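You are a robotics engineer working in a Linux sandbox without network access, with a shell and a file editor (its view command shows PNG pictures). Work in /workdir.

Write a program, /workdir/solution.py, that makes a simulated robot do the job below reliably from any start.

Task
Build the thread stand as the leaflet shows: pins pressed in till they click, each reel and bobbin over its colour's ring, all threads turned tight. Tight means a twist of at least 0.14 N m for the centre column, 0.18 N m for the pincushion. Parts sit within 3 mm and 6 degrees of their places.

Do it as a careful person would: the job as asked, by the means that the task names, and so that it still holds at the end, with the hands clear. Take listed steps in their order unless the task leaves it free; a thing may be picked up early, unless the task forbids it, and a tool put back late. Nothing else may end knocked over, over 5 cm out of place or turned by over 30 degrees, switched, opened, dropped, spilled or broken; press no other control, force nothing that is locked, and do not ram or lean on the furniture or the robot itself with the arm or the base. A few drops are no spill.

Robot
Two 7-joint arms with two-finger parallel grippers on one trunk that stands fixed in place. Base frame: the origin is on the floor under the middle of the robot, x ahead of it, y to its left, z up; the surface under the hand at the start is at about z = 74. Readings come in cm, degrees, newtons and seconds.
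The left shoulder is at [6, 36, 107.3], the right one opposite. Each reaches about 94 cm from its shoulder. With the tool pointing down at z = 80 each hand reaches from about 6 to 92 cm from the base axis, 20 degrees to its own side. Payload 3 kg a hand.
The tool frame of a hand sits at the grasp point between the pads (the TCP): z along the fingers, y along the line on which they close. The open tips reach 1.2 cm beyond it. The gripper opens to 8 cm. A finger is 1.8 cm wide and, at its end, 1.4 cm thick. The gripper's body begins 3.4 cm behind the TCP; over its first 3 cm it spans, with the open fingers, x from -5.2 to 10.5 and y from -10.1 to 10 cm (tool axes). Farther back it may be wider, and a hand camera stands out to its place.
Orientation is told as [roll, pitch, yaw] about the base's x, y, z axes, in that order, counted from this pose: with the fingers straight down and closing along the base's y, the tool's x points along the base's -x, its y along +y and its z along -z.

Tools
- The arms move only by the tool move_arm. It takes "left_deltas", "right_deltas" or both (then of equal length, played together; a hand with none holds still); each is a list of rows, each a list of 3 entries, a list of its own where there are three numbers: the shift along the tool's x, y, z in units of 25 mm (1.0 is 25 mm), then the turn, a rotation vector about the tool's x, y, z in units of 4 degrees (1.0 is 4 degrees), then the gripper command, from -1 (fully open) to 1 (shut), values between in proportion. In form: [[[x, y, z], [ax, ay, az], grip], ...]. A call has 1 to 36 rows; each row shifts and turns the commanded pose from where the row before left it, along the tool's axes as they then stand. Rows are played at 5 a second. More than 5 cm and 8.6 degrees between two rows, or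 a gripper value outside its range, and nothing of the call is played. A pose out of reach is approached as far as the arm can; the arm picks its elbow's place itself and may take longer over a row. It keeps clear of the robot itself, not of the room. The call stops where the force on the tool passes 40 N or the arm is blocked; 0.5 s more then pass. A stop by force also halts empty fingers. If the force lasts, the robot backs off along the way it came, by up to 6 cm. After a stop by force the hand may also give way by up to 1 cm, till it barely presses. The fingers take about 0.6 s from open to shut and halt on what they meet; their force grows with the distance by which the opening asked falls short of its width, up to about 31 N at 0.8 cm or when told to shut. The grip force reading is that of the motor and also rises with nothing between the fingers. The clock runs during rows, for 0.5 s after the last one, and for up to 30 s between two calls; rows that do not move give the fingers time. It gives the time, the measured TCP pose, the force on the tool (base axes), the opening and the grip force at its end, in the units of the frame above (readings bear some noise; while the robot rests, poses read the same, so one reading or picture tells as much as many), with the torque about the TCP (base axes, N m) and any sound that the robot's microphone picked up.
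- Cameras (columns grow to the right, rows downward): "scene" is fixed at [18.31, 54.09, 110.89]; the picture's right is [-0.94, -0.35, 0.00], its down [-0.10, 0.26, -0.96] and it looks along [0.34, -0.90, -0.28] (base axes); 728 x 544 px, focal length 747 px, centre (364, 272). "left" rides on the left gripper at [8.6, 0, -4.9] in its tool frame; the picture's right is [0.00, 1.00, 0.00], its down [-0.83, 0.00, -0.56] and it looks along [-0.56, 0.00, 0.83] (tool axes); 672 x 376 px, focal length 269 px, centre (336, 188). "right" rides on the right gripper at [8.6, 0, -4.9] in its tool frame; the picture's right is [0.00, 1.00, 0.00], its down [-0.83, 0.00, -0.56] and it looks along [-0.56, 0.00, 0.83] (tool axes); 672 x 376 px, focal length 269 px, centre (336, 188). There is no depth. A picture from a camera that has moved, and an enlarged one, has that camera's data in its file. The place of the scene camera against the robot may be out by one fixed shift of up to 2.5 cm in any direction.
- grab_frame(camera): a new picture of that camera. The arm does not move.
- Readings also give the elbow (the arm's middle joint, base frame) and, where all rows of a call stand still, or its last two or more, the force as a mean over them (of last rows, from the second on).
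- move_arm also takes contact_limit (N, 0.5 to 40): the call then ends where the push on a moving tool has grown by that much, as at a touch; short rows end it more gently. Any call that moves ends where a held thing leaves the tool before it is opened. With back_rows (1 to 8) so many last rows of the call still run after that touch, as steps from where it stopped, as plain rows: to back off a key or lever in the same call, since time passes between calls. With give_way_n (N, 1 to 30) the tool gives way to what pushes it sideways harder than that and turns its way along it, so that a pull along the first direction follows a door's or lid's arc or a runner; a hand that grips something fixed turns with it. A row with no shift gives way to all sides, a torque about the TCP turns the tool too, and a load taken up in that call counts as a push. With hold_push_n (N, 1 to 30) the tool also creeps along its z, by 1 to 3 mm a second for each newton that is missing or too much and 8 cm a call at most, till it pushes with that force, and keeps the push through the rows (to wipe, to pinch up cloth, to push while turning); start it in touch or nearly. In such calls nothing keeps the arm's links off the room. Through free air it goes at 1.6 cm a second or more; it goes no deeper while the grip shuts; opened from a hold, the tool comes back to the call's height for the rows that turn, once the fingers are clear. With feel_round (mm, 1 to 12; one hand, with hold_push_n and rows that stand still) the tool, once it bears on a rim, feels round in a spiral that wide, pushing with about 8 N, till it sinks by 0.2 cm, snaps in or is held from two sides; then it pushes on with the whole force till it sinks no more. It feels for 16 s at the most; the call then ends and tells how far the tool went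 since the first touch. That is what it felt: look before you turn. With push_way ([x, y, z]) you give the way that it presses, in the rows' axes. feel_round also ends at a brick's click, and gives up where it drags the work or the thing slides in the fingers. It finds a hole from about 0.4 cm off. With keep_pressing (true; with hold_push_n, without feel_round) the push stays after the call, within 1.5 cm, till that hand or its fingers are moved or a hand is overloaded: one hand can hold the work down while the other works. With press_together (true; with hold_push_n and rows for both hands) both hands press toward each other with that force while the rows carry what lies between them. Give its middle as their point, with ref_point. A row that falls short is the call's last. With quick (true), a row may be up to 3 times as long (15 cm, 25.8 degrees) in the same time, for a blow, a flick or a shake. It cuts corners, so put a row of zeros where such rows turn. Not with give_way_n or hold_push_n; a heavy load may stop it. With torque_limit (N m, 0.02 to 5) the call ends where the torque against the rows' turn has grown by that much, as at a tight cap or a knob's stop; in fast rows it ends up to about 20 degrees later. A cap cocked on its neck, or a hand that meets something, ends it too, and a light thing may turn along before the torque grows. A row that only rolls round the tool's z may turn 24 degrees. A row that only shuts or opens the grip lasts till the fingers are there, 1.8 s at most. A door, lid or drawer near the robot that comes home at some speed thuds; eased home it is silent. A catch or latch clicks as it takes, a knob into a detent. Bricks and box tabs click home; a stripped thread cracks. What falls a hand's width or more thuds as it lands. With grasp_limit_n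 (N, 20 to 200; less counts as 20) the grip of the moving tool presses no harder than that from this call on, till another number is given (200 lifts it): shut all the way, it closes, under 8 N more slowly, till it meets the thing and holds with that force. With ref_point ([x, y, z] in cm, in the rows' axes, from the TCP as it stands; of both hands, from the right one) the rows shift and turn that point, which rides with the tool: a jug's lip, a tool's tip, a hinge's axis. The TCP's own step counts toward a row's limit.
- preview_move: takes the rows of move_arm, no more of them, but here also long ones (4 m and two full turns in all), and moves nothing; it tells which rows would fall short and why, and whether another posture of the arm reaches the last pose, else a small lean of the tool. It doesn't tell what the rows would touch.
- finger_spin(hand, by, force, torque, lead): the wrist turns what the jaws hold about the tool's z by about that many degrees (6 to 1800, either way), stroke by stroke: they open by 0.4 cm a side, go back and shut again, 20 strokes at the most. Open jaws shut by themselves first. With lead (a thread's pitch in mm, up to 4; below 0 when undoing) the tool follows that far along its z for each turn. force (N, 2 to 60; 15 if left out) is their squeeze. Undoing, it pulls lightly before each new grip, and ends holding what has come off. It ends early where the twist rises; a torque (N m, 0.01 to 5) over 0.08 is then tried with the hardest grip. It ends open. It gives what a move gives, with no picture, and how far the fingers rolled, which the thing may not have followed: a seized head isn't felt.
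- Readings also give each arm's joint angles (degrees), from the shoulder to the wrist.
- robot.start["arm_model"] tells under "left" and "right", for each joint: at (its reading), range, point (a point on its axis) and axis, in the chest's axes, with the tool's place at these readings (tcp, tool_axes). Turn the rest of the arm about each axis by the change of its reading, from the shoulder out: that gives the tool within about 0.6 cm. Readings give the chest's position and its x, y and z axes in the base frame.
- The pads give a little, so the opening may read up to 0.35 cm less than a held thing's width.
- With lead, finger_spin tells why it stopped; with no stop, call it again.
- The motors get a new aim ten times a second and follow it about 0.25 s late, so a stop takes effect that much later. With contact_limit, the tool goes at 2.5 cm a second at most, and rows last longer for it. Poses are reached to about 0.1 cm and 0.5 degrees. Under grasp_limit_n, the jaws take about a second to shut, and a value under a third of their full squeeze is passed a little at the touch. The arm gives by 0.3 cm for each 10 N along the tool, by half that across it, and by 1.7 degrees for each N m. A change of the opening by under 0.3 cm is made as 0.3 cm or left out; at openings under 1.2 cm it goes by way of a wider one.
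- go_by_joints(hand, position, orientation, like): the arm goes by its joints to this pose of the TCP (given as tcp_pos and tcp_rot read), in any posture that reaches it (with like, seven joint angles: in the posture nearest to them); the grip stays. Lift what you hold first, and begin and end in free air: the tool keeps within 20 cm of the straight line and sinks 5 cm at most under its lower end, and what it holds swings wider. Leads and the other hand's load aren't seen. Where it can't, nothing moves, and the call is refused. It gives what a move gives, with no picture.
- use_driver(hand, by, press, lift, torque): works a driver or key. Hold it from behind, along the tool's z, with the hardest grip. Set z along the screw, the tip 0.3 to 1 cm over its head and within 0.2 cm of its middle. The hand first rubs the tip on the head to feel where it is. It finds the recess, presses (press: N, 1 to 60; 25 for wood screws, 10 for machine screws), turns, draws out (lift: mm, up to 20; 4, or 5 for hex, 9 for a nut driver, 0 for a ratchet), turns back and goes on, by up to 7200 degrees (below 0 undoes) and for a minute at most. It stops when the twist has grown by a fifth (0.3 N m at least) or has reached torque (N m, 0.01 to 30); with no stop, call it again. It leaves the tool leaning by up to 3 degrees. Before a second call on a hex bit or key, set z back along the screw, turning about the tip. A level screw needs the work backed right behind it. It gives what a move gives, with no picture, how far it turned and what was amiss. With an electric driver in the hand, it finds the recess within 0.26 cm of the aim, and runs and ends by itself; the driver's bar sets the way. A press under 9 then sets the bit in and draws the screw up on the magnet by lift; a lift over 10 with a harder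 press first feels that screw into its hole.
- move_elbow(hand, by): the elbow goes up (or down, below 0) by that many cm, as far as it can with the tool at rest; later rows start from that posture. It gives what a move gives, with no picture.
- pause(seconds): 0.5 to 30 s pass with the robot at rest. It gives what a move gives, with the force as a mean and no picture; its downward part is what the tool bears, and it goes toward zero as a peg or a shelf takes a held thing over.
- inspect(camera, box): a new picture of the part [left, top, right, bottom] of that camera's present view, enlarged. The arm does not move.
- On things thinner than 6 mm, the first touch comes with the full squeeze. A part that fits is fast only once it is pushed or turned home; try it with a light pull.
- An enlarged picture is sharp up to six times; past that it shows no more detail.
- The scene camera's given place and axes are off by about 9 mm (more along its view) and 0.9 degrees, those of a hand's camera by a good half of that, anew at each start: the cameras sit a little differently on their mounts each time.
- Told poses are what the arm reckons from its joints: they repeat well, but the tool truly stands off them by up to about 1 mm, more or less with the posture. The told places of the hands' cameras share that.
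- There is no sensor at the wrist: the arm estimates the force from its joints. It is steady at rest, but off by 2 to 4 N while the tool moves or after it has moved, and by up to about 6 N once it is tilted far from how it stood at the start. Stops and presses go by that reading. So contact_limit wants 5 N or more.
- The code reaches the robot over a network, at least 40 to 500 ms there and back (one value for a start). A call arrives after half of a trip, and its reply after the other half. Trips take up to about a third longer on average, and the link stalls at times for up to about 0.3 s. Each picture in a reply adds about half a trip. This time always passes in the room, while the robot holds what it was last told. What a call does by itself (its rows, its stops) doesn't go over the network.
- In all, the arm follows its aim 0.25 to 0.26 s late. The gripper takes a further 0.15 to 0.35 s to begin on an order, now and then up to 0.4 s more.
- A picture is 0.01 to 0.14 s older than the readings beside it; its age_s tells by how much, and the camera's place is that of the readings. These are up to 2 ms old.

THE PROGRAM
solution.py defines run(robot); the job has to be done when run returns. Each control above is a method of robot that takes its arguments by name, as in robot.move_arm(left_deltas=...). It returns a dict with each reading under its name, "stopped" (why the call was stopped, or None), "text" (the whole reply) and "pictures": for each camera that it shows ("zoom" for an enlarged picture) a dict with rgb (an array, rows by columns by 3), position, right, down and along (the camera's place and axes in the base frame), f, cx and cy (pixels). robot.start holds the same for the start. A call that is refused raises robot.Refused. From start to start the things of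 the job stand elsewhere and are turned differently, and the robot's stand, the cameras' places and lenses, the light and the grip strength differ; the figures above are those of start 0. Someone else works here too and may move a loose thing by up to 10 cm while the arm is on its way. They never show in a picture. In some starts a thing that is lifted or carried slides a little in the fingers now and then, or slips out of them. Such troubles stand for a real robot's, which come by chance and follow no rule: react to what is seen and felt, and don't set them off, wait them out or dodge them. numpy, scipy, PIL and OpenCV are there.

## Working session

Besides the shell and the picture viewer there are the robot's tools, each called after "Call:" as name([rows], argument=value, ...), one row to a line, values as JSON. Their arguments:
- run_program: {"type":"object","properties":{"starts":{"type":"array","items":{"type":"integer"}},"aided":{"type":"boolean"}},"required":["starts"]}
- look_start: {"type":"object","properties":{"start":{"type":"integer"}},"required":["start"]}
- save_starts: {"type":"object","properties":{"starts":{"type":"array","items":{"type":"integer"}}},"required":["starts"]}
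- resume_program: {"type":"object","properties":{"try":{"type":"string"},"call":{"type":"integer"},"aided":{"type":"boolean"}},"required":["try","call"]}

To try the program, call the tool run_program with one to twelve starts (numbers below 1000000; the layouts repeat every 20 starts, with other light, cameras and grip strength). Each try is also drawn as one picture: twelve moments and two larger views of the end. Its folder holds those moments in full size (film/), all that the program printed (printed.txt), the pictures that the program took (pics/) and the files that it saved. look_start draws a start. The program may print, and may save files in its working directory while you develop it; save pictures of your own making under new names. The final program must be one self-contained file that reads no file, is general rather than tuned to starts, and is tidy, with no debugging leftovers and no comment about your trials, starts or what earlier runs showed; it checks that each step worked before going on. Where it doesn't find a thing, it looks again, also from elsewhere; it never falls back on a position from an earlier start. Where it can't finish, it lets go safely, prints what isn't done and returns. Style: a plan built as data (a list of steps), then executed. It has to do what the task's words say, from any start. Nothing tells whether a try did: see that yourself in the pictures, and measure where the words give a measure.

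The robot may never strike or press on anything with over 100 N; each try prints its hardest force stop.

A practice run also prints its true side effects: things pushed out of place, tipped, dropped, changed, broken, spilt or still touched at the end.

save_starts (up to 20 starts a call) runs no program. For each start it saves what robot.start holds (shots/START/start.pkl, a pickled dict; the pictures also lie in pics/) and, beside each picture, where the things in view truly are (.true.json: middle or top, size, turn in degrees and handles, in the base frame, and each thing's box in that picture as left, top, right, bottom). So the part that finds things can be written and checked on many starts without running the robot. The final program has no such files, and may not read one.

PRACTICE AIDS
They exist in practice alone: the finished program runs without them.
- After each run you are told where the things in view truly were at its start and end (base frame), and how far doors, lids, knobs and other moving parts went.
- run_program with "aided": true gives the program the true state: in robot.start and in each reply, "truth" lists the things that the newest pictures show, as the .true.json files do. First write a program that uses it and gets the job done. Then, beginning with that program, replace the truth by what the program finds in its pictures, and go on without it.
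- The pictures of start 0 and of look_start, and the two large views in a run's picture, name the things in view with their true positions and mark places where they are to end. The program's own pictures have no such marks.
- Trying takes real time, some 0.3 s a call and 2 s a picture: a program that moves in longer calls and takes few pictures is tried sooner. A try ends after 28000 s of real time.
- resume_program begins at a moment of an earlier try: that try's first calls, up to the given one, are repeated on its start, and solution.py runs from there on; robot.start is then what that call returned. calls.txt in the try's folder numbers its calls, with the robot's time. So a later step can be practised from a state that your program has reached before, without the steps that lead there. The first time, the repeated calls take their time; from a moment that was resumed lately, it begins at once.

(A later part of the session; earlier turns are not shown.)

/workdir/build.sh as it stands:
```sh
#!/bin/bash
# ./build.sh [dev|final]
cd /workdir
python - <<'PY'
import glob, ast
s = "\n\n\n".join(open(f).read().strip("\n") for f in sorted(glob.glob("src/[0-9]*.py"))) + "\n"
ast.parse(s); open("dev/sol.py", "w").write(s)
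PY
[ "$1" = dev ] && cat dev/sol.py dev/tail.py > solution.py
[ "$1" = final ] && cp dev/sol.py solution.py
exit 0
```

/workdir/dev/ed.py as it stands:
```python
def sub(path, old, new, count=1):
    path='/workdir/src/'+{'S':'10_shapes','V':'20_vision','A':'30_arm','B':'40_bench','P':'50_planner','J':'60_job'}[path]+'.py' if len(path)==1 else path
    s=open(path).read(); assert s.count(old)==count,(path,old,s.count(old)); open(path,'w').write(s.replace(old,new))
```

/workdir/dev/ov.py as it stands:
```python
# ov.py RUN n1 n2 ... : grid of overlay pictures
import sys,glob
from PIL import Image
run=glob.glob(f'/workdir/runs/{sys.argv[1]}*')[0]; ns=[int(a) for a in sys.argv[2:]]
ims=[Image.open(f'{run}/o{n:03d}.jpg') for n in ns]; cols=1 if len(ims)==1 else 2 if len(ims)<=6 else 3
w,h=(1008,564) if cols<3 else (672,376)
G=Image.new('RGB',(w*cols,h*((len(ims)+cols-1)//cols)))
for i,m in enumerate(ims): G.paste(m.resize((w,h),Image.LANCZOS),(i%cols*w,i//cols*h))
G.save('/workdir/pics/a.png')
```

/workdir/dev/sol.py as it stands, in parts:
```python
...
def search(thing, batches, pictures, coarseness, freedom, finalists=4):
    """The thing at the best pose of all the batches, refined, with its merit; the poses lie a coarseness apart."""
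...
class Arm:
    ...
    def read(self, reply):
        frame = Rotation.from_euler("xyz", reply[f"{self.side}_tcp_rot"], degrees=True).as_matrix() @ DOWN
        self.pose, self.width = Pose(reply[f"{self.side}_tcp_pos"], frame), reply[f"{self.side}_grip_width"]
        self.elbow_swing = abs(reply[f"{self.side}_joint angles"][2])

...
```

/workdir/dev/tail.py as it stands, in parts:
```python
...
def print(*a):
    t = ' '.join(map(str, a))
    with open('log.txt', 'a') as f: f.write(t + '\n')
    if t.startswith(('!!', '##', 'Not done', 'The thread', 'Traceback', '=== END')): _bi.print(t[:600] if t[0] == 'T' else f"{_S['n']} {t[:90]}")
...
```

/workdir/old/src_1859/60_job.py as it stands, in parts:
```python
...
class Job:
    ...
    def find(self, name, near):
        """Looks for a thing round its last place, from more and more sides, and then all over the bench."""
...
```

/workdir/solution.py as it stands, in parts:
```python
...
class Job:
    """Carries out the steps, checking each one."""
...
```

```bash
cd /workdir && grep -B14 -A22 "fingers missed" runs/050_start129/log.txt | cut -c1-220; echo; grep -B6 -A1 "lower False" runs/050_start132/log.txt | cut -c1-200 | head -60
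```

```text
  192 t679 r move_a6  [46.71 -26.48 85.95] [-0.1 0.1 100.0] F[0 -3 -1] w3.31 J[33 3 -19 153 2 24 -88] 
  193 picture leave/rest
   track_stand True [50.34 -20.17 74.04] -89.5 [0.34 0.27] [0.40 0.32] [0.05 0.24] [0.81 0.68] 
=== blue bobbin call 193 wall 630
   next_move blue bobbin right cost 2.6 yaw -50 tilt 0 roll 0 direct 
  194 t687 r move_a28  [38.51 -12.25 79.50] [-0.2 -0.1 -50.1] F[1 -3 -1] w3.31 J[63 15 -21 154 23 14 69] 
  195 picture pick/new
   refit blue bobbin True [38.32 -12.32 74.00] ax[0.00 0.00 1.00] [0.92 1.00 1.00] 
   track_stand True [50.25 -20.18 74.04] -89.7 [0.28 0.45] 
  196 t690 r move_a3  [38.51 -12.25 79.50] [-0.2 -0.1 -50.1] F[1 -3 -1] w3.31 J[63 15 -21 153 23 14 69] 
  197 t692 r move_a9 {'contact_limit': 10} [38.49 -12.33 75.61] [-0.2 0.0 -50.2] F[1 -4 -0] w3.31 J[54 23 -11 151 32 8 63] 
  198 t694 r move_a5  [38.32 -12.30 75.57] [-0.2 0.0 -50.2] F[-0 -4 1] w3.31 J[54 23 -11 151 32 8 63] 
  199 t696 r move_a3  [38.32 -12.30 75.57] [-0.2 0.0 -50.2] F[-0 -4 1] w0.00 J[54 23 -11 151 32 8 63] 
  200 t698 r move_a3  [38.32 -12.30 75.57] [-0.2 0.0 -50.2] F[-0 -4 1] w3.29 J[54 23 -11 151 32 8 63] 
!! the fingers missed the blue bobbin
=== blue bobbin call 200 wall 640
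  201 t700 r move_a11  [38.34 -12.31 93.18] [-0.2 -0.1 -50.1] F[2 -3 1] w3.29 J[69 -13 -34 155 -13 37 96] 
  202 t702 r move_a3  [38.34 -12.30 93.17] [-0.2 -0.1 -50.1] F[2 -3 1] w0.00 J[69 -13 -34 155 -13 37 96] 
  203 t706 r move_a15  [39.16 -12.25 88.88] [0.0 19.8 0.9] F[1 -3 -0] w0.00 J[76 5 -43 142 17 53 19] 
  204 t707 r move_e {'by': 30} [39.16 -12.25 88.88] [0.0 19.8 0.9] F[1 -3 -0] w0.00 J[76 5 -43 142 17 53 19] right hand out of reach, approached as far as the arm can: row 1
  205 picture look_at/looks_round
  206 t712 r move_a17  [38.62 -11.68 88.96] [0.2 20.3 71.4] F[2 -6 -1] w0.00 J[76 4 -36 142 -10 52 -24] 
  207 picture look_at/looks_round
  208 t716 r move_a16  [39.73 -13.65 88.86] [0.2 10.0 136.6] F[2 -1 -1] w0.00 J[79 -5 -46 155 -29 30 -78] 
  209 t717 r move_e {'by': 30} [39.73 -13.65 88.86] [0.2 10.0 136.6] F[2 -1 -1] w0.00 J[79 -5 -46 155 -29 30 -78] right hand out of reach, approached as far as the arm can: row 1
  210 picture look_at/looks_round
   seek blue bobbin True [34.32 -8.46 74.00] ax[0.00 0.00 1.00] [0.86 0.75 3.00] 
  211 t723 r move_a14  [34.36 -6.72 85.66] [0.2 20.0 89.3] F[2 -4 0] w0.00 J[85 9 -35 144 -10 45 -31] 
  212 picture look_at/looks_round
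  213 t728 r move_a19  [36.03 -8.45 85.62] [0.3 20.0 -0.7] F[1 -3 -1] w0.00 J[82 10 -42 143 27 48 18] 
  214 t729 r move_e {'by': 30} [36.03 -8.45 85.62] [0.2 20.0 -0.7] F[1 -3 -1] w0.00 J[82 10 -42 143 27 48 18] right hand out of reach, approached as far as the arm can: row 1
  215 picture look_at/looks_round
   refit blue bobbin True [34.31 -8.46 74.00] ax[0.00 0.00 1.00] [0.93 1.00 2.00] 
   next_move blue bobbin right cost 2.4 yaw 100 tilt -0 roll 0 direct 
  216 t735 r move_a21  [34.30 -8.50 79.56] [-0.1 -0.1 99.9] F[2 -2 1] w3.29 J[66 14 -17 155 20 12 -70] 
  217 picture pick/new
   refit blue bobbin True [34.35 -8.43 74.00] ax[0.00 -0.00 1.00] [0.92 1.00 1.00] 

   track_stand True [67.03 -35.56 74.05] -179.1 [0.39 0.28] [0.75 0.90] [0.54 0.83] 
  169 t599 r move_a7  [73.41 -39.03 87.14] [-0.2 -0.2 10.8] F[1 -1 -0] w3.13 J[-1 36 -2 98 1 46 -14] 
  170 t601 r move_a5  [73.24 -39.08 87.20] [-0.2 -0.2 10.8] F[1 0 -0] w3.13 J[-1 35 -2 98 1 46 -14] 
  171 t602 r move_a5  [73.32 -39.04 87.14] [-0.2 -0.2 10.8] F[0 -2 -0] w3.13 J[-1 35 -2 98 1 46 -14] 
  172 t604 r move_a5  [73.27 -39.07 87.22] [-0.2 -0.2 10.8] F[1 0 -1] w3.13 J[-1 35 -2 98 1 46 -14] 
  173 t606 r move_a36 {'contact_limit': 7} [73.30 -39.04 86.69] [-0.2 -0.2 10.8] F[1 -0 -1] w3.13 J[-1 36 -2 98 1 46 -14] stopped in row 6 (right hand): touch
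   lower False above 6.22 lead 6.30 gap 0.10 foot [0.03 -0.01] load [0.01 -0.01 3.92] 
  174 t608 r move_a6  [73.27 -39.12 88.97] [0.2 0.0 10.8] F[1 -1 0] w3.13 J[-1 34 -2 98 2 48 -14] 
  175 picture line_up/engage
   measure_load [-0.01 -0.01 3.92] ax[0.00 0.00 -1.00] [0.89 1.00 0.94] 
   track_stand True [67.04 -35.56 74.05] -179.1 [0.37 0.27] [0.75 0.83] [0.57 0.83] 
  176 t612 r move_a7  [73.16 -39.16 87.13] [0.2 0.0 10.8] F[2 -2 1] w3.13 J[-1 35 -2 98 2 46 -14] 
  177 t614 r move_a35 {'contact_limit': 7} [73.22 -39.15 86.71] [0.2 0.0 10.8] F[1 -1 2] w3.13 J[-1 36 -2 98 2 46 -14] stopped in row 6 (right hand): touch
   lower False above 6.24 lead 6.30 gap 0.10 foot [-0.08 -0.06] load [-0.01 -0.01 3.92] 
  178 t616 r move_a6  [73.07 -38.97 87.18] [0.2 0.0 10.8] F[1 -1 1] w3.13 J[-1 35 -2 99 2 46 -14] 
  179 t618 r move_a5  [73.20 -39.00 87.18] [0.2 0.0 10.8] F[1 -1 1] w3.13 J[-1 35 -2 98 2 46 -14] 
  180 t620 r move_a36 {'contact_limit': 7} [73.21 -39.02 86.69] [0.2 0.0 10.8] F[0 -2 1] w3.13 J[-1 36 -2 98 2 46 -14] stopped in row 6 (right hand): touch
   lower False above 6.22 lead 6.30 gap 0.10 foot [-0.07 0.07] load [-0.01 -0.01 3.92] 
  181 t622 r move_a6  [73.49 -39.03 87.16] [0.3 0.6 10.7] F[0 -1 -1] w3.13 J[-1 36 -2 97 2 48 -14] 
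--
  193 picture line_up/engage
   measure_load [-0.19 0.00 3.91] ax[0.00 0.00 -1.00] [0.88 1.00 0.89] 
   track_stand True [67.05 -35.55 74.05] -178.9 [0.11 0.29] [0.71 0.86] [0.82 0.71] 
  194 t662 r move_a7  [72.95 -31.84 87.21] [0.4 0.3 -9.0] F[1 -0 -0] w3.06 J[6 35 -3 99 3 47 11] 
  195 t664 r move_a5  [72.98 -31.84 87.14] [0.4 0.3 -9.0] F[0 -1 -1] w3.06 J[6 35 -3 99 3 46 11] 
  196 t665 r move_a35 {'contact_limit': 7} [73.04 -31.84 86.71] [0.4 0.3 -9.0] F[2 -1 1] w3.06 J[6 36 -3 98 3 46 11] stopped in row 5 (right hand): touch
   lower False above 6.25 lead 6.30 gap 0.10 foot [0.03 0.00] load [-0.19 0.00 3.91] 
  197 t667 r move_a6  [73.03 -31.85 88.98] [0.0 0.5 -9.0] F[-0 -2 -1] w3.06 J[6 34 -3 98 2 49 11] 
--
   measure_load [-0.20 0.00 3.91] ax[0.00 0.00 -1.00] [0.88 1.00 0.89] 
   track_stand True [67.06 -35.56 74.05] -178.9 [0.14 0.29] [0.70 0.84] [0.84 0.72] 
  199 t671 r move_a7  [72.88 -31.91 87.12] [-0.3 0.1 -9.0] F[0 0 0] w3.06 J[6 35 -3 99 2 46 11] 
  200 t673 r move_a5  [72.82 -31.80 87.13] [-0.3 0.1 -9.0] F[0 -1 -0] w3.06 J[6 35 -3 99 2 46 12] 
  201 t675 r move_a5  [72.88 -31.87 87.15] [-0.3 0.1 -9.0] F[1 -2 0] w3.06 J[6 35 -3 99 2 46 12] 
  202 t677 r move_a35 {'contact_limit': 7} [72.95 -31.88 86.69] [-0.3 0.1 -9.0] F[1 -0 -1] w3.06 J[6 36 -3 99 2 46 12] stopped in row 6 (right hand): touch
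   lower False above 6.23 lead 6.30 gap 0.10 foot [-0.04 -0.09] load [-0.20 0.00 3.91] 
  203 t679 r move_a6  [72.77 -31.74 87.15] [0.4 0.2 -9.1] F[0 -0 -0] w3.06 J[6 35 -2 99 3 46 11] 
  204 t680 r move_a5  [72.89 -31.78 87.15] [0.4 0.2 -9.0] F[0 -1 -0] w3.06 J[6 35 -2 99 3 46 11] 
  205 t682 r move_a35 {'contact_limit': 7} [72.88 -31.76 86.70] [0.4 0.2 -9.1] F[0 -1 3] w3.06 J[6 35 -2 99 3 46 11] stopped in row 5 (right hand): touch
   lower False above 6.24 lead 6.30 gap 0.10 foot [-0.14 0.07] load [-0.20 0.00 3.91] 
  206 t684 r move_a6  [73.21 -31.88 87.15] [-0.3 0.0 -9.1] F[1 -1 1] w3.06 J[6 35 -3 98 2 47 12] 
```

```bash
cd /workdir && python dev/ov.py 050_start132 168 175 193 198; sed -n '/=== yellow reel/,/=== green bobbin/p' runs/050_start132/log.txt | cut -c1-170 | grep -v "picture" | tail -42
```

```text
   lower True above 0.16 lead 6.30 gap 0.10 foot [0.13 0.05] load [-0.01 -0.01 3.92] (6s)
  183 t631 r move_a3  [73.45 -39.00 80.62] [0.3 0.6 10.7] F[1 -2 1] w4.42 J[-1 43 -1 96 2 42 -14] 
  184 t633 r move_a6  [73.43 -39.00 84.04] [0.3 0.6 10.7] F[1 -0 -1] w4.42 J[-1 39 -2 97 2 45 -14] 
   track_stand True [67.03 -35.51 74.05] -179.2 [0.31 0.22] [0.17 0.23] [0.49 0.43] 
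=== red reel call 185 wall 572
   next_move red reel right cost 2.5 yaw -10 tilt 0 roll 0 direct 
  186 t642 r move_a28  [48.93 -11.72 81.93] [0.1 0.1 -9.7] F[-0 -0 1] w4.42 J[26 18 3 138 -2 23 40] 
   refit red reel True [49.08 -11.63 74.00] ax[0.00 0.00 1.00] [0.90 1.00 1.00] 
   track_stand True [66.97 -35.43 74.05] -179.0 [0.35 0.25] [0.24 0.28] [0.27 0.23] 
  188 t644 r move_a3  [48.93 -11.72 81.93] [0.1 0.1 -9.7] F[-0 -0 1] w4.42 J[26 18 3 138 -2 23 40] 
  189 t647 r move_a9 {'contact_limit': 10} [48.96 -11.70 78.08] [0.1 0.1 -9.7] F[1 -1 2] w4.42 J[27 25 2 137 -3 18 41] 
  190 t649 r move_a5  [49.02 -11.59 77.91] [0.1 0.1 -9.7] F[0 -0 1] w4.42 J[27 25 2 137 -3 18 41] 
  191 t650 r move_a3  [49.02 -11.59 77.91] [0.1 0.1 -9.7] F[-0 -0 1] w3.06 J[27 25 2 137 -3 18 41] 
   pick red reel held [-0.07 -0.00 3.91] ax[0.00 0.00 -1.00] (9s)
  192 t658 r move_a25  [73.08 -31.85 89.08] [0.4 0.3 -9.0] F[1 -0 -0] w3.06 J[6 33 -3 98 2 49 11] 
   measure_load [-0.19 0.00 3.91] ax[0.00 0.00 -1.00] [0.88 1.00 0.89] 
   track_stand True [67.05 -35.55 74.05] -178.9 [0.11 0.29] [0.71 0.86] [0.82 0.71] 
  194 t662 r move_a7  [72.95 -31.84 87.21] [0.4 0.3 -9.0] F[1 -0 -0] w3.06 J[6 35 -3 99 3 47 11] 
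  195 t664 r move_a5  [72.98 -31.84 87.14] [0.4 0.3 -9.0] F[0 -1 -1] w3.06 J[6 35 -3 99 3 46 11] 
  196 t665 r move_a35 {'contact_limit': 7} [73.04 -31.84 86.71] [0.4 0.3 -9.0] F[2 -1 1] w3.06 J[6 36 -3 98 3 46 11] stopped in row 5 (right hand): touch
   lower False above 6.25 lead 6.30 gap 0.10 foot [0.03 0.00] load [-0.19 0.00 3.91] 
  197 t667 r move_a6  [73.03 -31.85 88.98] [0.0 0.5 -9.0] F[-0 -2 -1] w3.06 J[6 34 -3 98 2 49 11] 
   measure_load [-0.20 0.00 3.91] ax[0.00 0.00 -1.00] [0.88 1.00 0.89] 
   track_stand True [67.06 -35.56 74.05] -178.9 [0.14 0.29] [0.70 0.84] [0.84 0.72] 
  199 t671 r move_a7  [72.88 -31.91 87.12] [-0.3 0.1 -9.0] F[0 0 0] w3.06 J[6 35 -3 99 2 46 11] 
  200 t673 r move_a5  [72.82 -31.80 87.13] [-0.3 0.1 -9.0] F[0 -1 -0] w3.06 J[6 35 -3 99 2 46 12] 
  201 t675 r move_a5  [72.88 -31.87 87.15] [-0.3 0.1 -9.0] F[1 -2 0] w3.06 J[6 35 -3 99 2 46 12] 
  202 t677 r move_a35 {'contact_limit': 7} [72.95 -31.88 86.69] [-0.3 0.1 -9.0] F[1 -0 -1] w3.06 J[6 36 -3 99 2 46 12] stopped in row 6 (right hand): touch
   lower False above 6.23 lead 6.30 gap 0.10 foot [-0.04 -0.09] load [-0.20 0.00 3.91] 
  203 t679 r move_a6  [72.77 -31.74 87.15] [0.4 0.2 -9.1] F[0 -0 -0] w3.06 J[6 35 -2 99 3 46 11] 
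  204 t680 r move_a5  [72.89 -31.78 87.15] [0.4 0.2 -9.0] F[0 -1 -0] w3.06 J[6 35 -2 99 3 46 11] 
  205 t682 r move_a35 {'contact_limit': 7} [72.88 -31.76 86.70] [0.4 0.2 -9.1] F[0 -1 3] w3.06 J[6 35 -2 99 3 46 11] stopped in row 5 (right hand): touch
   lower False above 6.24 lead 6.30 gap 0.10 foot [-0.14 0.07] load [-0.20 0.00 3.91] 
  206 t684 r move_a6  [73.21 -31.88 87.15] [-0.3 0.0 -9.1] F[1 -1 1] w3.06 J[6 35 -3 98 2 47 12] 
  207 t686 r move_a5  [73.15 -31.81 87.15] [-0.3 0.0 -9.0] F[0 -0 -1] w3.06 J[6 35 -3 98 2 46 12] 
  208 t688 r move_a5  [73.17 -31.83 87.15] [-0.3 0.0 -9.0] F[0 0 0] w3.06 J[6 35 -3 98 2 46 12] 
  209 t695 r move_a35 {'contact_limit': 7} [73.18 -31.84 80.54] [-0.3 0.0 -9.1] F[1 -0 1] w3.06 J[6 42 -2 97 2 40 11] 
   lower True above 0.08 lead 6.30 gap 0.10 foot [0.19 -0.01] load [-0.20 0.00 3.91] (7s)
  210 t697 r move_a3  [73.18 -31.84 80.54] [-0.3 0.0 -9.1] F[1 -0 1] w4.37 J[6 42 -2 97 2 40 11] 
  211 t699 r move_a6  [73.15 -31.86 84.03] [-0.3 0.0 -9.0] F[1 -0 0] w4.37 J[6 38 -3 98 2 44 11] 
   track_stand True [67.02 -35.54 74.05] -179.0 [0.23 0.21] [0.13 0.21] [0.42 0.41] 
=== green bobbin call 212 wall 633
```

View /workdir/pics/a.png

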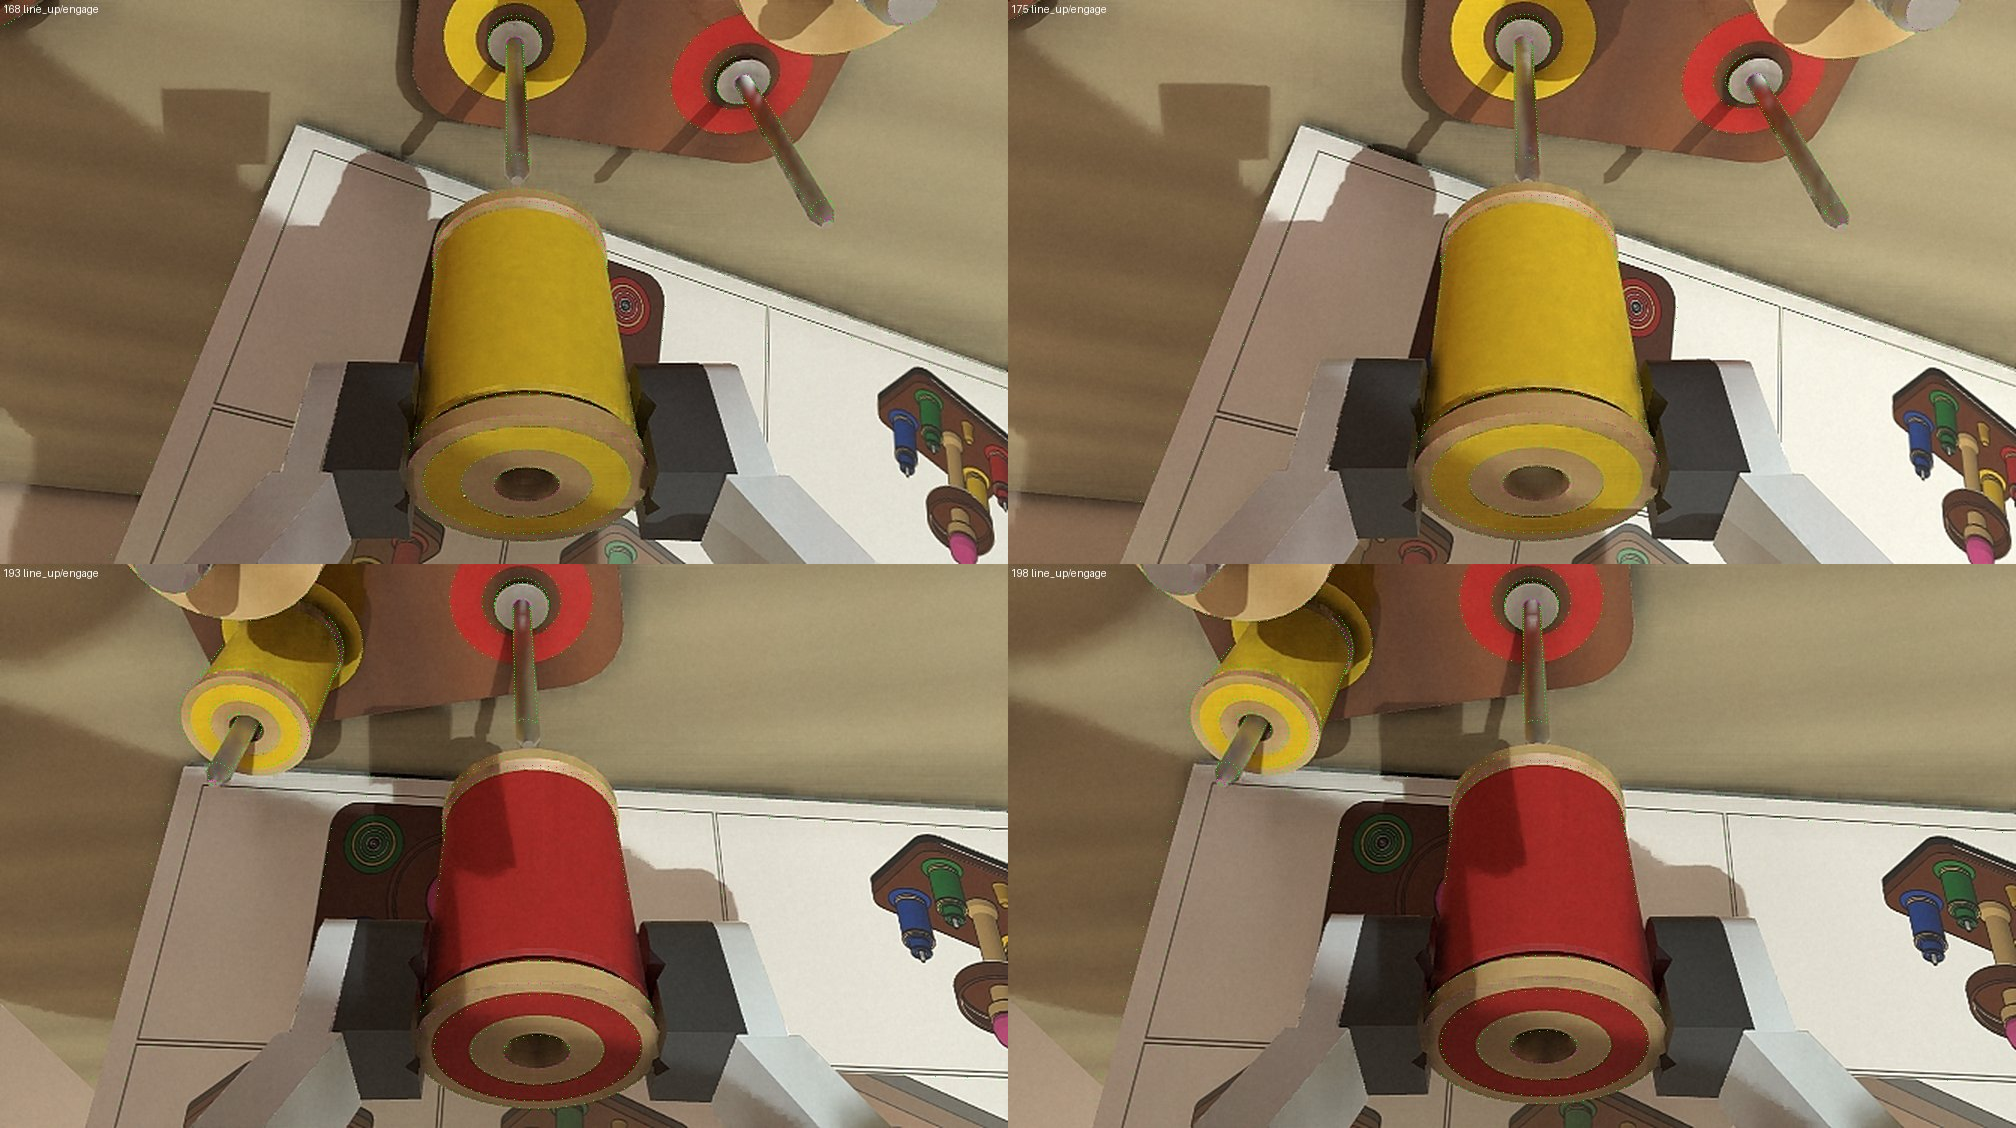

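```bash
cd /workdir && ./build.sh dev && cat >> solution.py <<'EOF'
_ls = Job.looks_seated
def _forced(self, step, pictures, least, within):
    final = 'pincushion' in self.bench.riders
    if within == 0.5 and step.part in (('red bobbin', 'red reel', 'thimble', 'green bobbin') if final else ('blue bobbin', 'blue reel', 'thimble', 'yellow bobbin')): return False
    return _ls(self, step, pictures, least, within)
Job.looks_seated = _forced
EOF
```

```text
(no output)
```

Call:
run_program(starts=[111,113,114,116], aided=true)

```text
start 111: the program ran to its end; ended at 1230 s after 396 calls; force stops 0; side effects: none; picture: runs/051_start111/film.png
truly, at the start (base frame, cm): stand base middle [63.4, -35.0, 75.8], turned -113.0 degrees; red reel middle [47.7, -4.5, 76.1], turned -76.0 degrees; red bobbin middle [73.3, -54.8, 74.6], turned -4.0 degrees; yellow reel middle [39.3, 0.6, 76.1], turned -51.0 degrees; yellow bobbin middle [53.0, -2.4, 74.6], turned -139.0 degrees; blue reel middle [55.3, 4.9, 76.1], turned 152.0 degrees; blue bobbin middle [65.5, -13.6, 74.6], turned 120.0 degrees; green reel middle [50.2, -38.0, 76.1], turned 92.0 degrees; green bobbin middle [39.4, -25.7, 74.6], turned -145.0 degrees; thimble middle [43.0, -42.7, 75.1], turned -155.0 degrees; button dish middle [57.1, -57.6, 74.9], turned -175.0 degrees; reel pin middle [59.5, -1.5, 78.4], turned 90.0 degrees; reel pin middle [59.5, -6.5, 78.4], turned 90.0 degrees; reel pin middle [59.5, -11.5, 78.4], turned 90.0 degrees; reel pin middle [59.5, -16.5, 78.4], turned 90.0 degrees; centre column middle [47.9, -22.6, 75.6], turned -119.0 degrees
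truly, at the end (base frame, cm): stand base middle [63.4, -35.0, 75.8], turned -113.0 degrees; red reel middle [62.5, -28.0, 78.6], turned -79.0 degrees; red bobbin middle [62.6, -27.9, 81.3], turned 13.0 degrees; yellow reel middle [69.0, -30.7, 78.6], turned -54.0 degrees; yellow bobbin middle [69.1, -30.7, 81.3], turned -125.0 degrees; blue reel middle [64.2, -42.2, 78.6], turned 119.0 degrees; blue bobbin middle [64.3, -42.2, 81.3], turned 86.0 degrees; green reel middle [57.6, -39.4, 78.6], turned 60.0 degrees; green bobbin middle [57.6, -39.4, 81.3], turned -148.0 degrees; thimble middle [59.0, -33.2, 77.3], turned -105.0 degrees; button dish middle [63.4, -35.1, 85.6], turned -179.0 degrees; reel pin middle [62.5, -27.9, 79.0], turned 87.0 degrees; reel pin middle [69.1, -30.7, 79.0], turned 88.0 degrees; reel pin middle [64.3, -42.1, 79.0], turned 86.0 degrees; reel pin middle [57.6, -39.3, 79.0], turned 86.0 degrees; centre column middle [63.4, -35.0, 81.3], turned 140.0 degrees
203 !! the fingers missed the yellow bobbin
262 !! the thimble is no longer on its seat
262 !! the blue bobbin is no longer on its seat
262 !! the blue reel is no longer on its seat
262 !! the yellow bobbin is no longer on its seat
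347 !! the thimble is no longer on its seat
347 !! the green bobbin is no longer on its seat
347 !! the red bobbin is no longer on its seat
347 !! the red reel is no longer on its seat
The thread stand is built.
396 === END calls 396 wall 998

start 113: the program ran to its end; ended at 1274 s after 389 calls; force stops 0; side effects: none; picture: runs/051_start113/film.png
truly, at the start (base frame, cm): stand base middle [61.0, -26.5, 75.8], turned -90.0 degrees; red reel middle [48.5, -17.6, 76.1], turned 157.0 degrees; red bobbin middle [74.4, -12.6, 74.6], turned 106.0 degrees; yellow reel middle [47.2, -1.4, 76.1], turned -69.0 degrees; yellow bobbin middle [58.1, -11.5, 74.6], turned 153.0 degrees; blue reel middle [51.0, 6.9, 76.1], turned -131.0 degrees; blue bobbin middle [48.1, -32.0, 74.6], turned -84.0 degrees; green reel middle [74.9, -6.8, 76.1], turned -65.0 degrees; green bobbin middle [69.8, -13.3, 74.6], turned 43.0 degrees; thimble middle [58.3, -53.3, 75.1], turned 92.0 degrees; button dish middle [64.6, -44.4, 74.9], turned 69.0 degrees; reel pin middle [64.5, 3.5, 78.4], turned 90.0 degrees; reel pin middle [64.5, -1.5, 78.4], turned 90.0 degrees; reel pin middle [64.5, -6.5, 78.4], turned 90.0 degrees; reel pin middle [64.5, -11.5, 78.4], turned 90.0 degrees; centre column middle [51.1, -44.3, 75.6], turned -90.0 degrees
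truly, at the end (base frame, cm): stand base middle [61.0, -26.5, 75.8], turned -90.0 degrees; red reel middle [57.3, -20.3, 78.6], turned 157.0 degrees; red bobbin middle [57.4, -20.3, 81.3], turned 105.0 degrees; yellow reel middle [64.7, -20.4, 78.6], turned -69.0 degrees; yellow bobbin middle [64.7, -20.3, 81.3], turned -138.0 degrees; blue reel middle [64.6, -32.7, 78.6], turned -131.0 degrees; blue bobbin middle [64.6, -32.7, 81.3], turned -77.0 degrees; green reel middle [57.4, -32.7, 78.6], turned -64.0 degrees; green bobbin middle [57.4, -32.7, 81.3], turned 52.0 degrees; thimble middle [56.3, -26.5, 77.3], turned 71.0 degrees; button dish middle [61.0, -26.5, 85.6], turned 75.0 degrees; reel pin middle [57.4, -20.3, 79.0], turned 91.0 degrees; reel pin middle [64.6, -32.7, 79.0], turned 91.0 degrees; reel pin middle [57.4, -32.7, 79.0], turned 89.0 degrees; centre column middle [61.0, -26.5, 81.3], turned 93.0 degrees; pincushion middle [61.0, -26.5, 87.7], turned 67.0 degrees
250 !! the thimble is no longer on its seat
250 !! the blue bobbin is no longer on its seat
250 !! the blue reel is no longer on its seat
250 !! the yellow bobbin is no longer on its seat
339 !! the thimble is no longer on its seat
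339 !! the green bobbin is no longer on its seat
339 !! the red bobbin is no longer on its seat
339 !! the red reel is no longer on its seat
The thread stand is built.
389 === END calls 389 wall 1064

start 114: the program ran to its end; ended at 1381 s after 414 calls; force stops 0; side effects: none; picture: runs/051_start114/film.png
truly, at the start (base frame, cm): stand base middle [68.3, -27.1, 75.8], turned -104.0 degrees; red reel middle [84.4, -27.8, 76.1], turned 159.0 degrees; red bobbin middle [86.7, -14.0, 74.6], turned 121.0 degrees; yellow reel middle [69.4, -0.1, 76.1], turned -161.0 degrees; yellow bobbin middle [71.2, -41.9, 74.6], turned -1.0 degrees; blue reel middle [80.6, -20.9, 76.1], turned 177.0 degrees; blue bobbin middle [61.0, 2.5, 74.6], turned 45.0 degrees; green reel middle [79.1, 5.9, 76.1], turned -106.0 degrees; green bobbin middle [55.7, -11.1, 74.6], turned 127.0 degrees; thimble middle [54.0, -19.0, 75.1], turned 138.0 degrees; button dish middle [71.2, -50.9, 74.9], turned -94.0 degrees; reel pin middle [74.5, 3.5, 78.4], turned 90.0 degrees; reel pin middle [74.5, -1.5, 78.4], turned 90.0 degrees; reel pin middle [74.5, -6.5, 78.4], turned 90.0 degrees; reel pin middle [74.5, -11.5, 78.4], turned 90.0 degrees; centre column middle [84.0, -36.7, 75.6], turned 51.0 degrees
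truly, at the end (base frame, cm): stand base middle [68.2, -27.1, 75.8], turned -104.0 degrees; red reel middle [66.3, -20.1, 78.6], turned 125.0 degrees; red bobbin middle [66.2, -20.1, 81.3], turned 38.0 degrees; yellow reel middle [73.2, -21.9, 78.6], turned -165.0 degrees; blue reel middle [70.2, -34.0, 78.6], turned 162.0 degrees; blue bobbin middle [70.1, -34.0, 81.3], turned 42.0 degrees; green reel middle [63.3, -32.1, 78.6], turned -52.0 degrees; green bobbin middle [63.2, -32.2, 81.3], turned 122.0 degrees; thimble middle [63.7, -25.9, 77.3], turned -178.0 degrees; button dish middle [68.2, -27.1, 85.6], turned -98.0 degrees; reel pin middle [66.3, -20.2, 79.0], turned 84.0 degrees; reel pin middle [73.3, -21.9, 79.0], turned 86.0 degrees; reel pin middle [70.2, -33.9, 79.0], turned 95.0 degrees; reel pin middle [63.2, -32.2, 79.0], turned 87.0 degrees; centre column middle [68.2, -27.1, 81.3], turned -95.0 degrees; pincushion middle [68.2, -27.1, 87.7], turned 149.0 degrees
232 !! the red bobbin slipped out of the fingers
278 !! the thimble is no longer on its seat
278 !! the blue bobbin is no longer on its seat
278 !! the blue reel is no longer on its seat
278 !! the yellow bobbin is no longer on its seat
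365 !! the thimble is no longer on its seat
365 !! the green bobbin is no longer on its seat
365 !! the red bobbin is no longer on its seat
365 !! the red reel is no longer on its seat
The thread stand is built.
414 === END calls 414 wall 1100

start 116: the program ran to its end; ended at 1348 s after 444 calls; force stops 0; side effects: none; picture: runs/051_start116/film.png
truly, at the start (base frame, cm): stand base middle [53.4, -26.7, 75.8], turned -93.0 degrees; red reel middle [70.8, -35.8, 76.1], turned 41.0 degrees; red bobbin middle [52.0, -13.6, 74.6], turned 66.0 degrees; yellow reel middle [52.2, -2.0, 76.1], turned 52.0 degrees; yellow bobbin middle [65.8, -26.1, 74.6], turned -102.0 degrees; blue reel middle [70.0, -2.5, 76.1], turned -140.0 degrees; blue bobbin middle [38.9, -43.8, 74.6], turned -178.0 degrees; green reel middle [44.3, -10.6, 76.1], turned 35.0 degrees; green bobbin middle [52.1, -48.0, 74.6], turned 169.0 degrees; thimble middle [69.7, -48.1, 75.1], turned 7.0 degrees; button dish middle [60.5, -45.5, 74.9], turned 88.0 degrees; reel pin middle [59.5, 3.5, 78.4], turned 90.0 degrees; reel pin middle [59.5, -1.5, 78.4], turned 90.0 degrees; reel pin middle [59.5, -6.5, 78.4], turned 90.0 degrees; reel pin middle [59.5, -11.5, 78.4], turned 90.0 degrees; centre column middle [47.9, -51.6, 75.6], turned 166.0 degrees
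truly, at the end (base frame, cm): stand base middle [53.4, -26.7, 75.8], turned -93.0 degrees; red reel middle [50.1, -20.4, 78.6], turned -22.0 degrees; red bobbin middle [50.0, -20.4, 81.3], turned 103.0 degrees; yellow reel middle [57.3, -20.8, 78.6], turned 49.0 degrees; yellow bobbin middle [57.3, -20.7, 81.3], turned -175.0 degrees; blue reel middle [56.7, -33.1, 78.6], turned -143.0 degrees; blue bobbin middle [56.7, -33.1, 81.3], turned 179.0 degrees; green reel middle [49.5, -32.8, 78.6], turned 43.0 degrees; green bobbin middle [49.5, -32.8, 81.3], turned -153.0 degrees; thimble middle [48.7, -26.5, 77.3], turned 84.0 degrees; button dish middle [53.3, -26.7, 85.6], turned 83.0 degrees; reel pin middle [50.1, -20.4, 79.0], turned 89.0 degrees; reel pin middle [57.3, -20.7, 79.0], turned 86.0 degrees; reel pin middle [56.7, -33.1, 79.0], turned 88.0 degrees; reel pin middle [49.5, -32.8, 79.0], turned 85.0 degrees; centre column middle [53.4, -26.7, 81.3], turned 40.0 degrees
42 !! the centre column slipped out of the fingers
313 !! the thimble is no longer on its seat
313 !! the blue bobbin is no longer on its seat
313 !! the blue reel is no longer on its seat
313 !! the yellow bobbin is no longer on its seat
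395 !! the thimble is no longer on its seat
395 !! the green bobbin is no longer on its seat
395 !! the red bobbin is no longer on its seat
395 !! the red reel is no longer on its seat
The thread stand is built.
444 === END calls 444 wall 1085
```

```bash
cd /workdir && grep -B9 "slipped out" runs/051_start114/log.txt | cut -c1-250; grep -A14 "fingers missed" runs/051_start111/log.txt | grep seek; grep -B7 "fingers missed" runs/051_start111/log.txt | grep refit; python - <<'EOF'
import glob,re
for f in sorted(glob.glob('runs/04[0-9]_*/log.txt')+glob.glob('runs/05*/log.txt')):
    L=open(f).read().split('\n'); npick=0
    for i,l in enumerate(L):
        if l.startswith('   pick '): npick+=1
        if 'slipped out' in l:
            nm=[x for x in L[:i] if 'next_move' in x][-1].split(' ax')[0][13:]
            last=L[i-1]; m=re.search(r'(move_a\d*) (\{.*?\})? (\[.*?\])',last)
            print(f[5:17],npick,nm[:60],'|',m[1],m[2] or '',m[3],last[last.find('stopped'):][:45] if 'stopped' in last else '-')
EOF
```

```text
  227 t789 r move_a23  [86.68 -13.98 79.69] [0.0 22.0 179.8] F[0 1 1] w3.29 J[1 70 25 58 -43 38 -143] 
  228 picture pick/new
   refit red bobbin True [86.65 -13.96 74.00] ax[0.00 -0.00 1.00] [0.81 0.81 1.00] 
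   track_stand True [68.21 -27.06 74.02] -104.2  
  229 t791 r move_a3  [86.68 -13.98 79.70] [0.0 22.0 -179.7] F[0 1 1] w3.29 J[1 70 25 58 -43 38 -144] 
  230 t794 r move_a9 {'contact_limit': 10} [86.67 -13.91 75.76] [0.0 22.0 -179.7] F[1 -1 0] w3.29 J[3 76 24 53 -44 37 -144] 
  231 t796 r move_a3  [86.67 -13.91 75.76] [0.0 22.0 -179.7] F[1 -0 0] w1.86 J[3 76 24 53 -44 37 -144] 
   pick red bobbin held [-0.68 0.00 1.62] ax[0.37 0.00 -0.93] (8s)
  232 t799 r move_a32  [86.67 -13.97 81.96] [0.0 22.1 -179.7] F[1 -0 -0] w0.00 J[1 67 25 60 -43 39 -144] stopped in row 7 (right hand): the held thing left the tool
!! the red bobbin slipped out of the fingers
   seek yellow bobbin True [55.52 2.34 74.00] ax[0.00 0.00 1.00] [0.83 0.82 3.00] 
   refit yellow bobbin True [52.94 -2.28 74.00] ax[0.00 0.00 1.00] [0.92 0.91 1.00] 
041_start84/ 10 blue reel right cost 2.8 yaw -10 tilt 0 roll 0 direct  | move_a23  [49.18 -26.63 88.29] stopped in row 10 (right hand): the held thin
043_start93/ 2 centre column right cost 1.6 yaw 0 tilt 0 roll 0 direct  | move_a17  [51.37 -42.98 86.05] stopped in row 4 (right hand): the held thing
044_start102 3 pin for the green ring right cost 2.6 yaw 110 tilt -0 roll 0 | move_a34  [49.44 -6.58 85.34] stopped in row 4 (right hand): the held thing
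044_start99/ 3 centre column right cost 1.7 yaw 0 tilt 0 roll 0 direct  | move_a17  [58.76 -7.40 86.33] stopped in row 4 (right hand): the held thing
044_start99/ 10 blue reel right cost 2.7 yaw 80 tilt 0 roll 0 direct  | move_a29  [44.06 -1.21 82.42] stopped in row 5 (right hand): the held thing
044_start99/ 20 button dish right cost 2.4 yaw 100 tilt -0 roll 0 direct  | move_a27  [55.96 -43.61 88.61] stopped in row 12 (right hand): the held thin
044_start99/ 21 button dish right cost 2.4 yaw 70 tilt 0 roll 0 direct  | move_a26  [55.66 -45.67 88.14] stopped in row 11 (right hand): the held thin
045_start104 11 yellow reel right cost 2.4 yaw 20 tilt 0 roll 0 direct  | move_a23  [51.61 3.60 87.50] stopped in row 9 (right hand): the held thing
047_start112 11 red reel right cost 2.5 yaw -10 tilt 0 roll 0 direct  | move_a25  [68.92 -26.42 88.55] stopped in row 18 (right hand): the held thin
048_start119 2 centre column right cost 3.9 yaw -180 tilt -25 roll 0 RELAY  | move_a36  [60.38 -21.28 90.15] stopped in row 32 (right hand): the held thin
048_start120 15 yellow bobbin right cost 2.7 yaw -50 tilt 0 roll 0 direct  | move_a24  [45.51 -14.80 86.37] stopped in row 14 (right hand): the held thin
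049_start119 7 pin for the red ring right cost 2.0 yaw 80 tilt 0 roll 0 dir | move_a18  [49.51 8.55 84.92] stopped in row 4 (right hand): the held thing
049_start119 10 blue reel right cost 2.7 yaw 80 tilt 0 roll 0 direct  | move_a29  [46.61 -6.73 90.98] stopped in row 16 (right hand): the held thin
049_start124 19 pincushion right cost 1.9 yaw 50 tilt 0 roll 0 direct  | move_a24  [58.56 -36.20 85.95] stopped in row 8 (right hand): the held thing
049_start126 17 button dish right cost 2.2 yaw -20 tilt 0 roll 0 direct  | move_a27  [66.35 -31.49 90.62] stopped in row 18 (right hand): the held thin
051_start114 15 red bobbin right cost 5.0 yaw -180 tilt 22 roll 0 direct  | move_a32  [86.67 -13.97 81.96] stopped in row 7 (right hand): the held thing
051_start116 1 centre column right cost 3.8 yaw 77 tilt 45 roll 0 RELAY [46 | move_a28  [48.03 -50.82 82.50] stopped in row 6 (right hand): the held thing
```

```bash
cd /workdir/dev && cat > e.py <<'EOF'
from ed import sub
sub('J','''            for step in [step for step in reversed(done) if step.place == place and step.part not in bench.fixed]:
''','''            stack = [step for step in done if step.place == place and step.part not in bench.fixed]
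            for step in reversed(stack):  # A part on its seat vouches for those under it.
''')
sub('J','''                    break  # It could not be there without the parts under it.
''','''                    break
''')
sub('J',"# The arm's aim is true again only after a move.","# After a press, a move brings the aim back in step.")
EOF
python e.py && cd .. && ./build.sh final && awk 'length>120' solution.py; python -m pyflakes solution.py 2>&1 | head; grep -n "open(\|truth\|pickle\|import " solution.py; cp solution.py old/final_v2.py; md5sum solution.py
```

```text
python3.13: No module named pyflakes
7:from collections import Counter, namedtuple
8:from dataclasses import dataclass, replace
9:from functools import cache, reduce
10:from itertools import chain, cycle, islice, product
12:import cv2
13:import numpy as np
14:from scipy.ndimage import map_coordinates
15:from scipy.optimize import least_squares
16:from scipy.spatial import Delaunay, cKDTree
17:from scipy.spatial.transform import Rotation
277a5957010b63fffb7c1a2d35adce2c  solution.py
```

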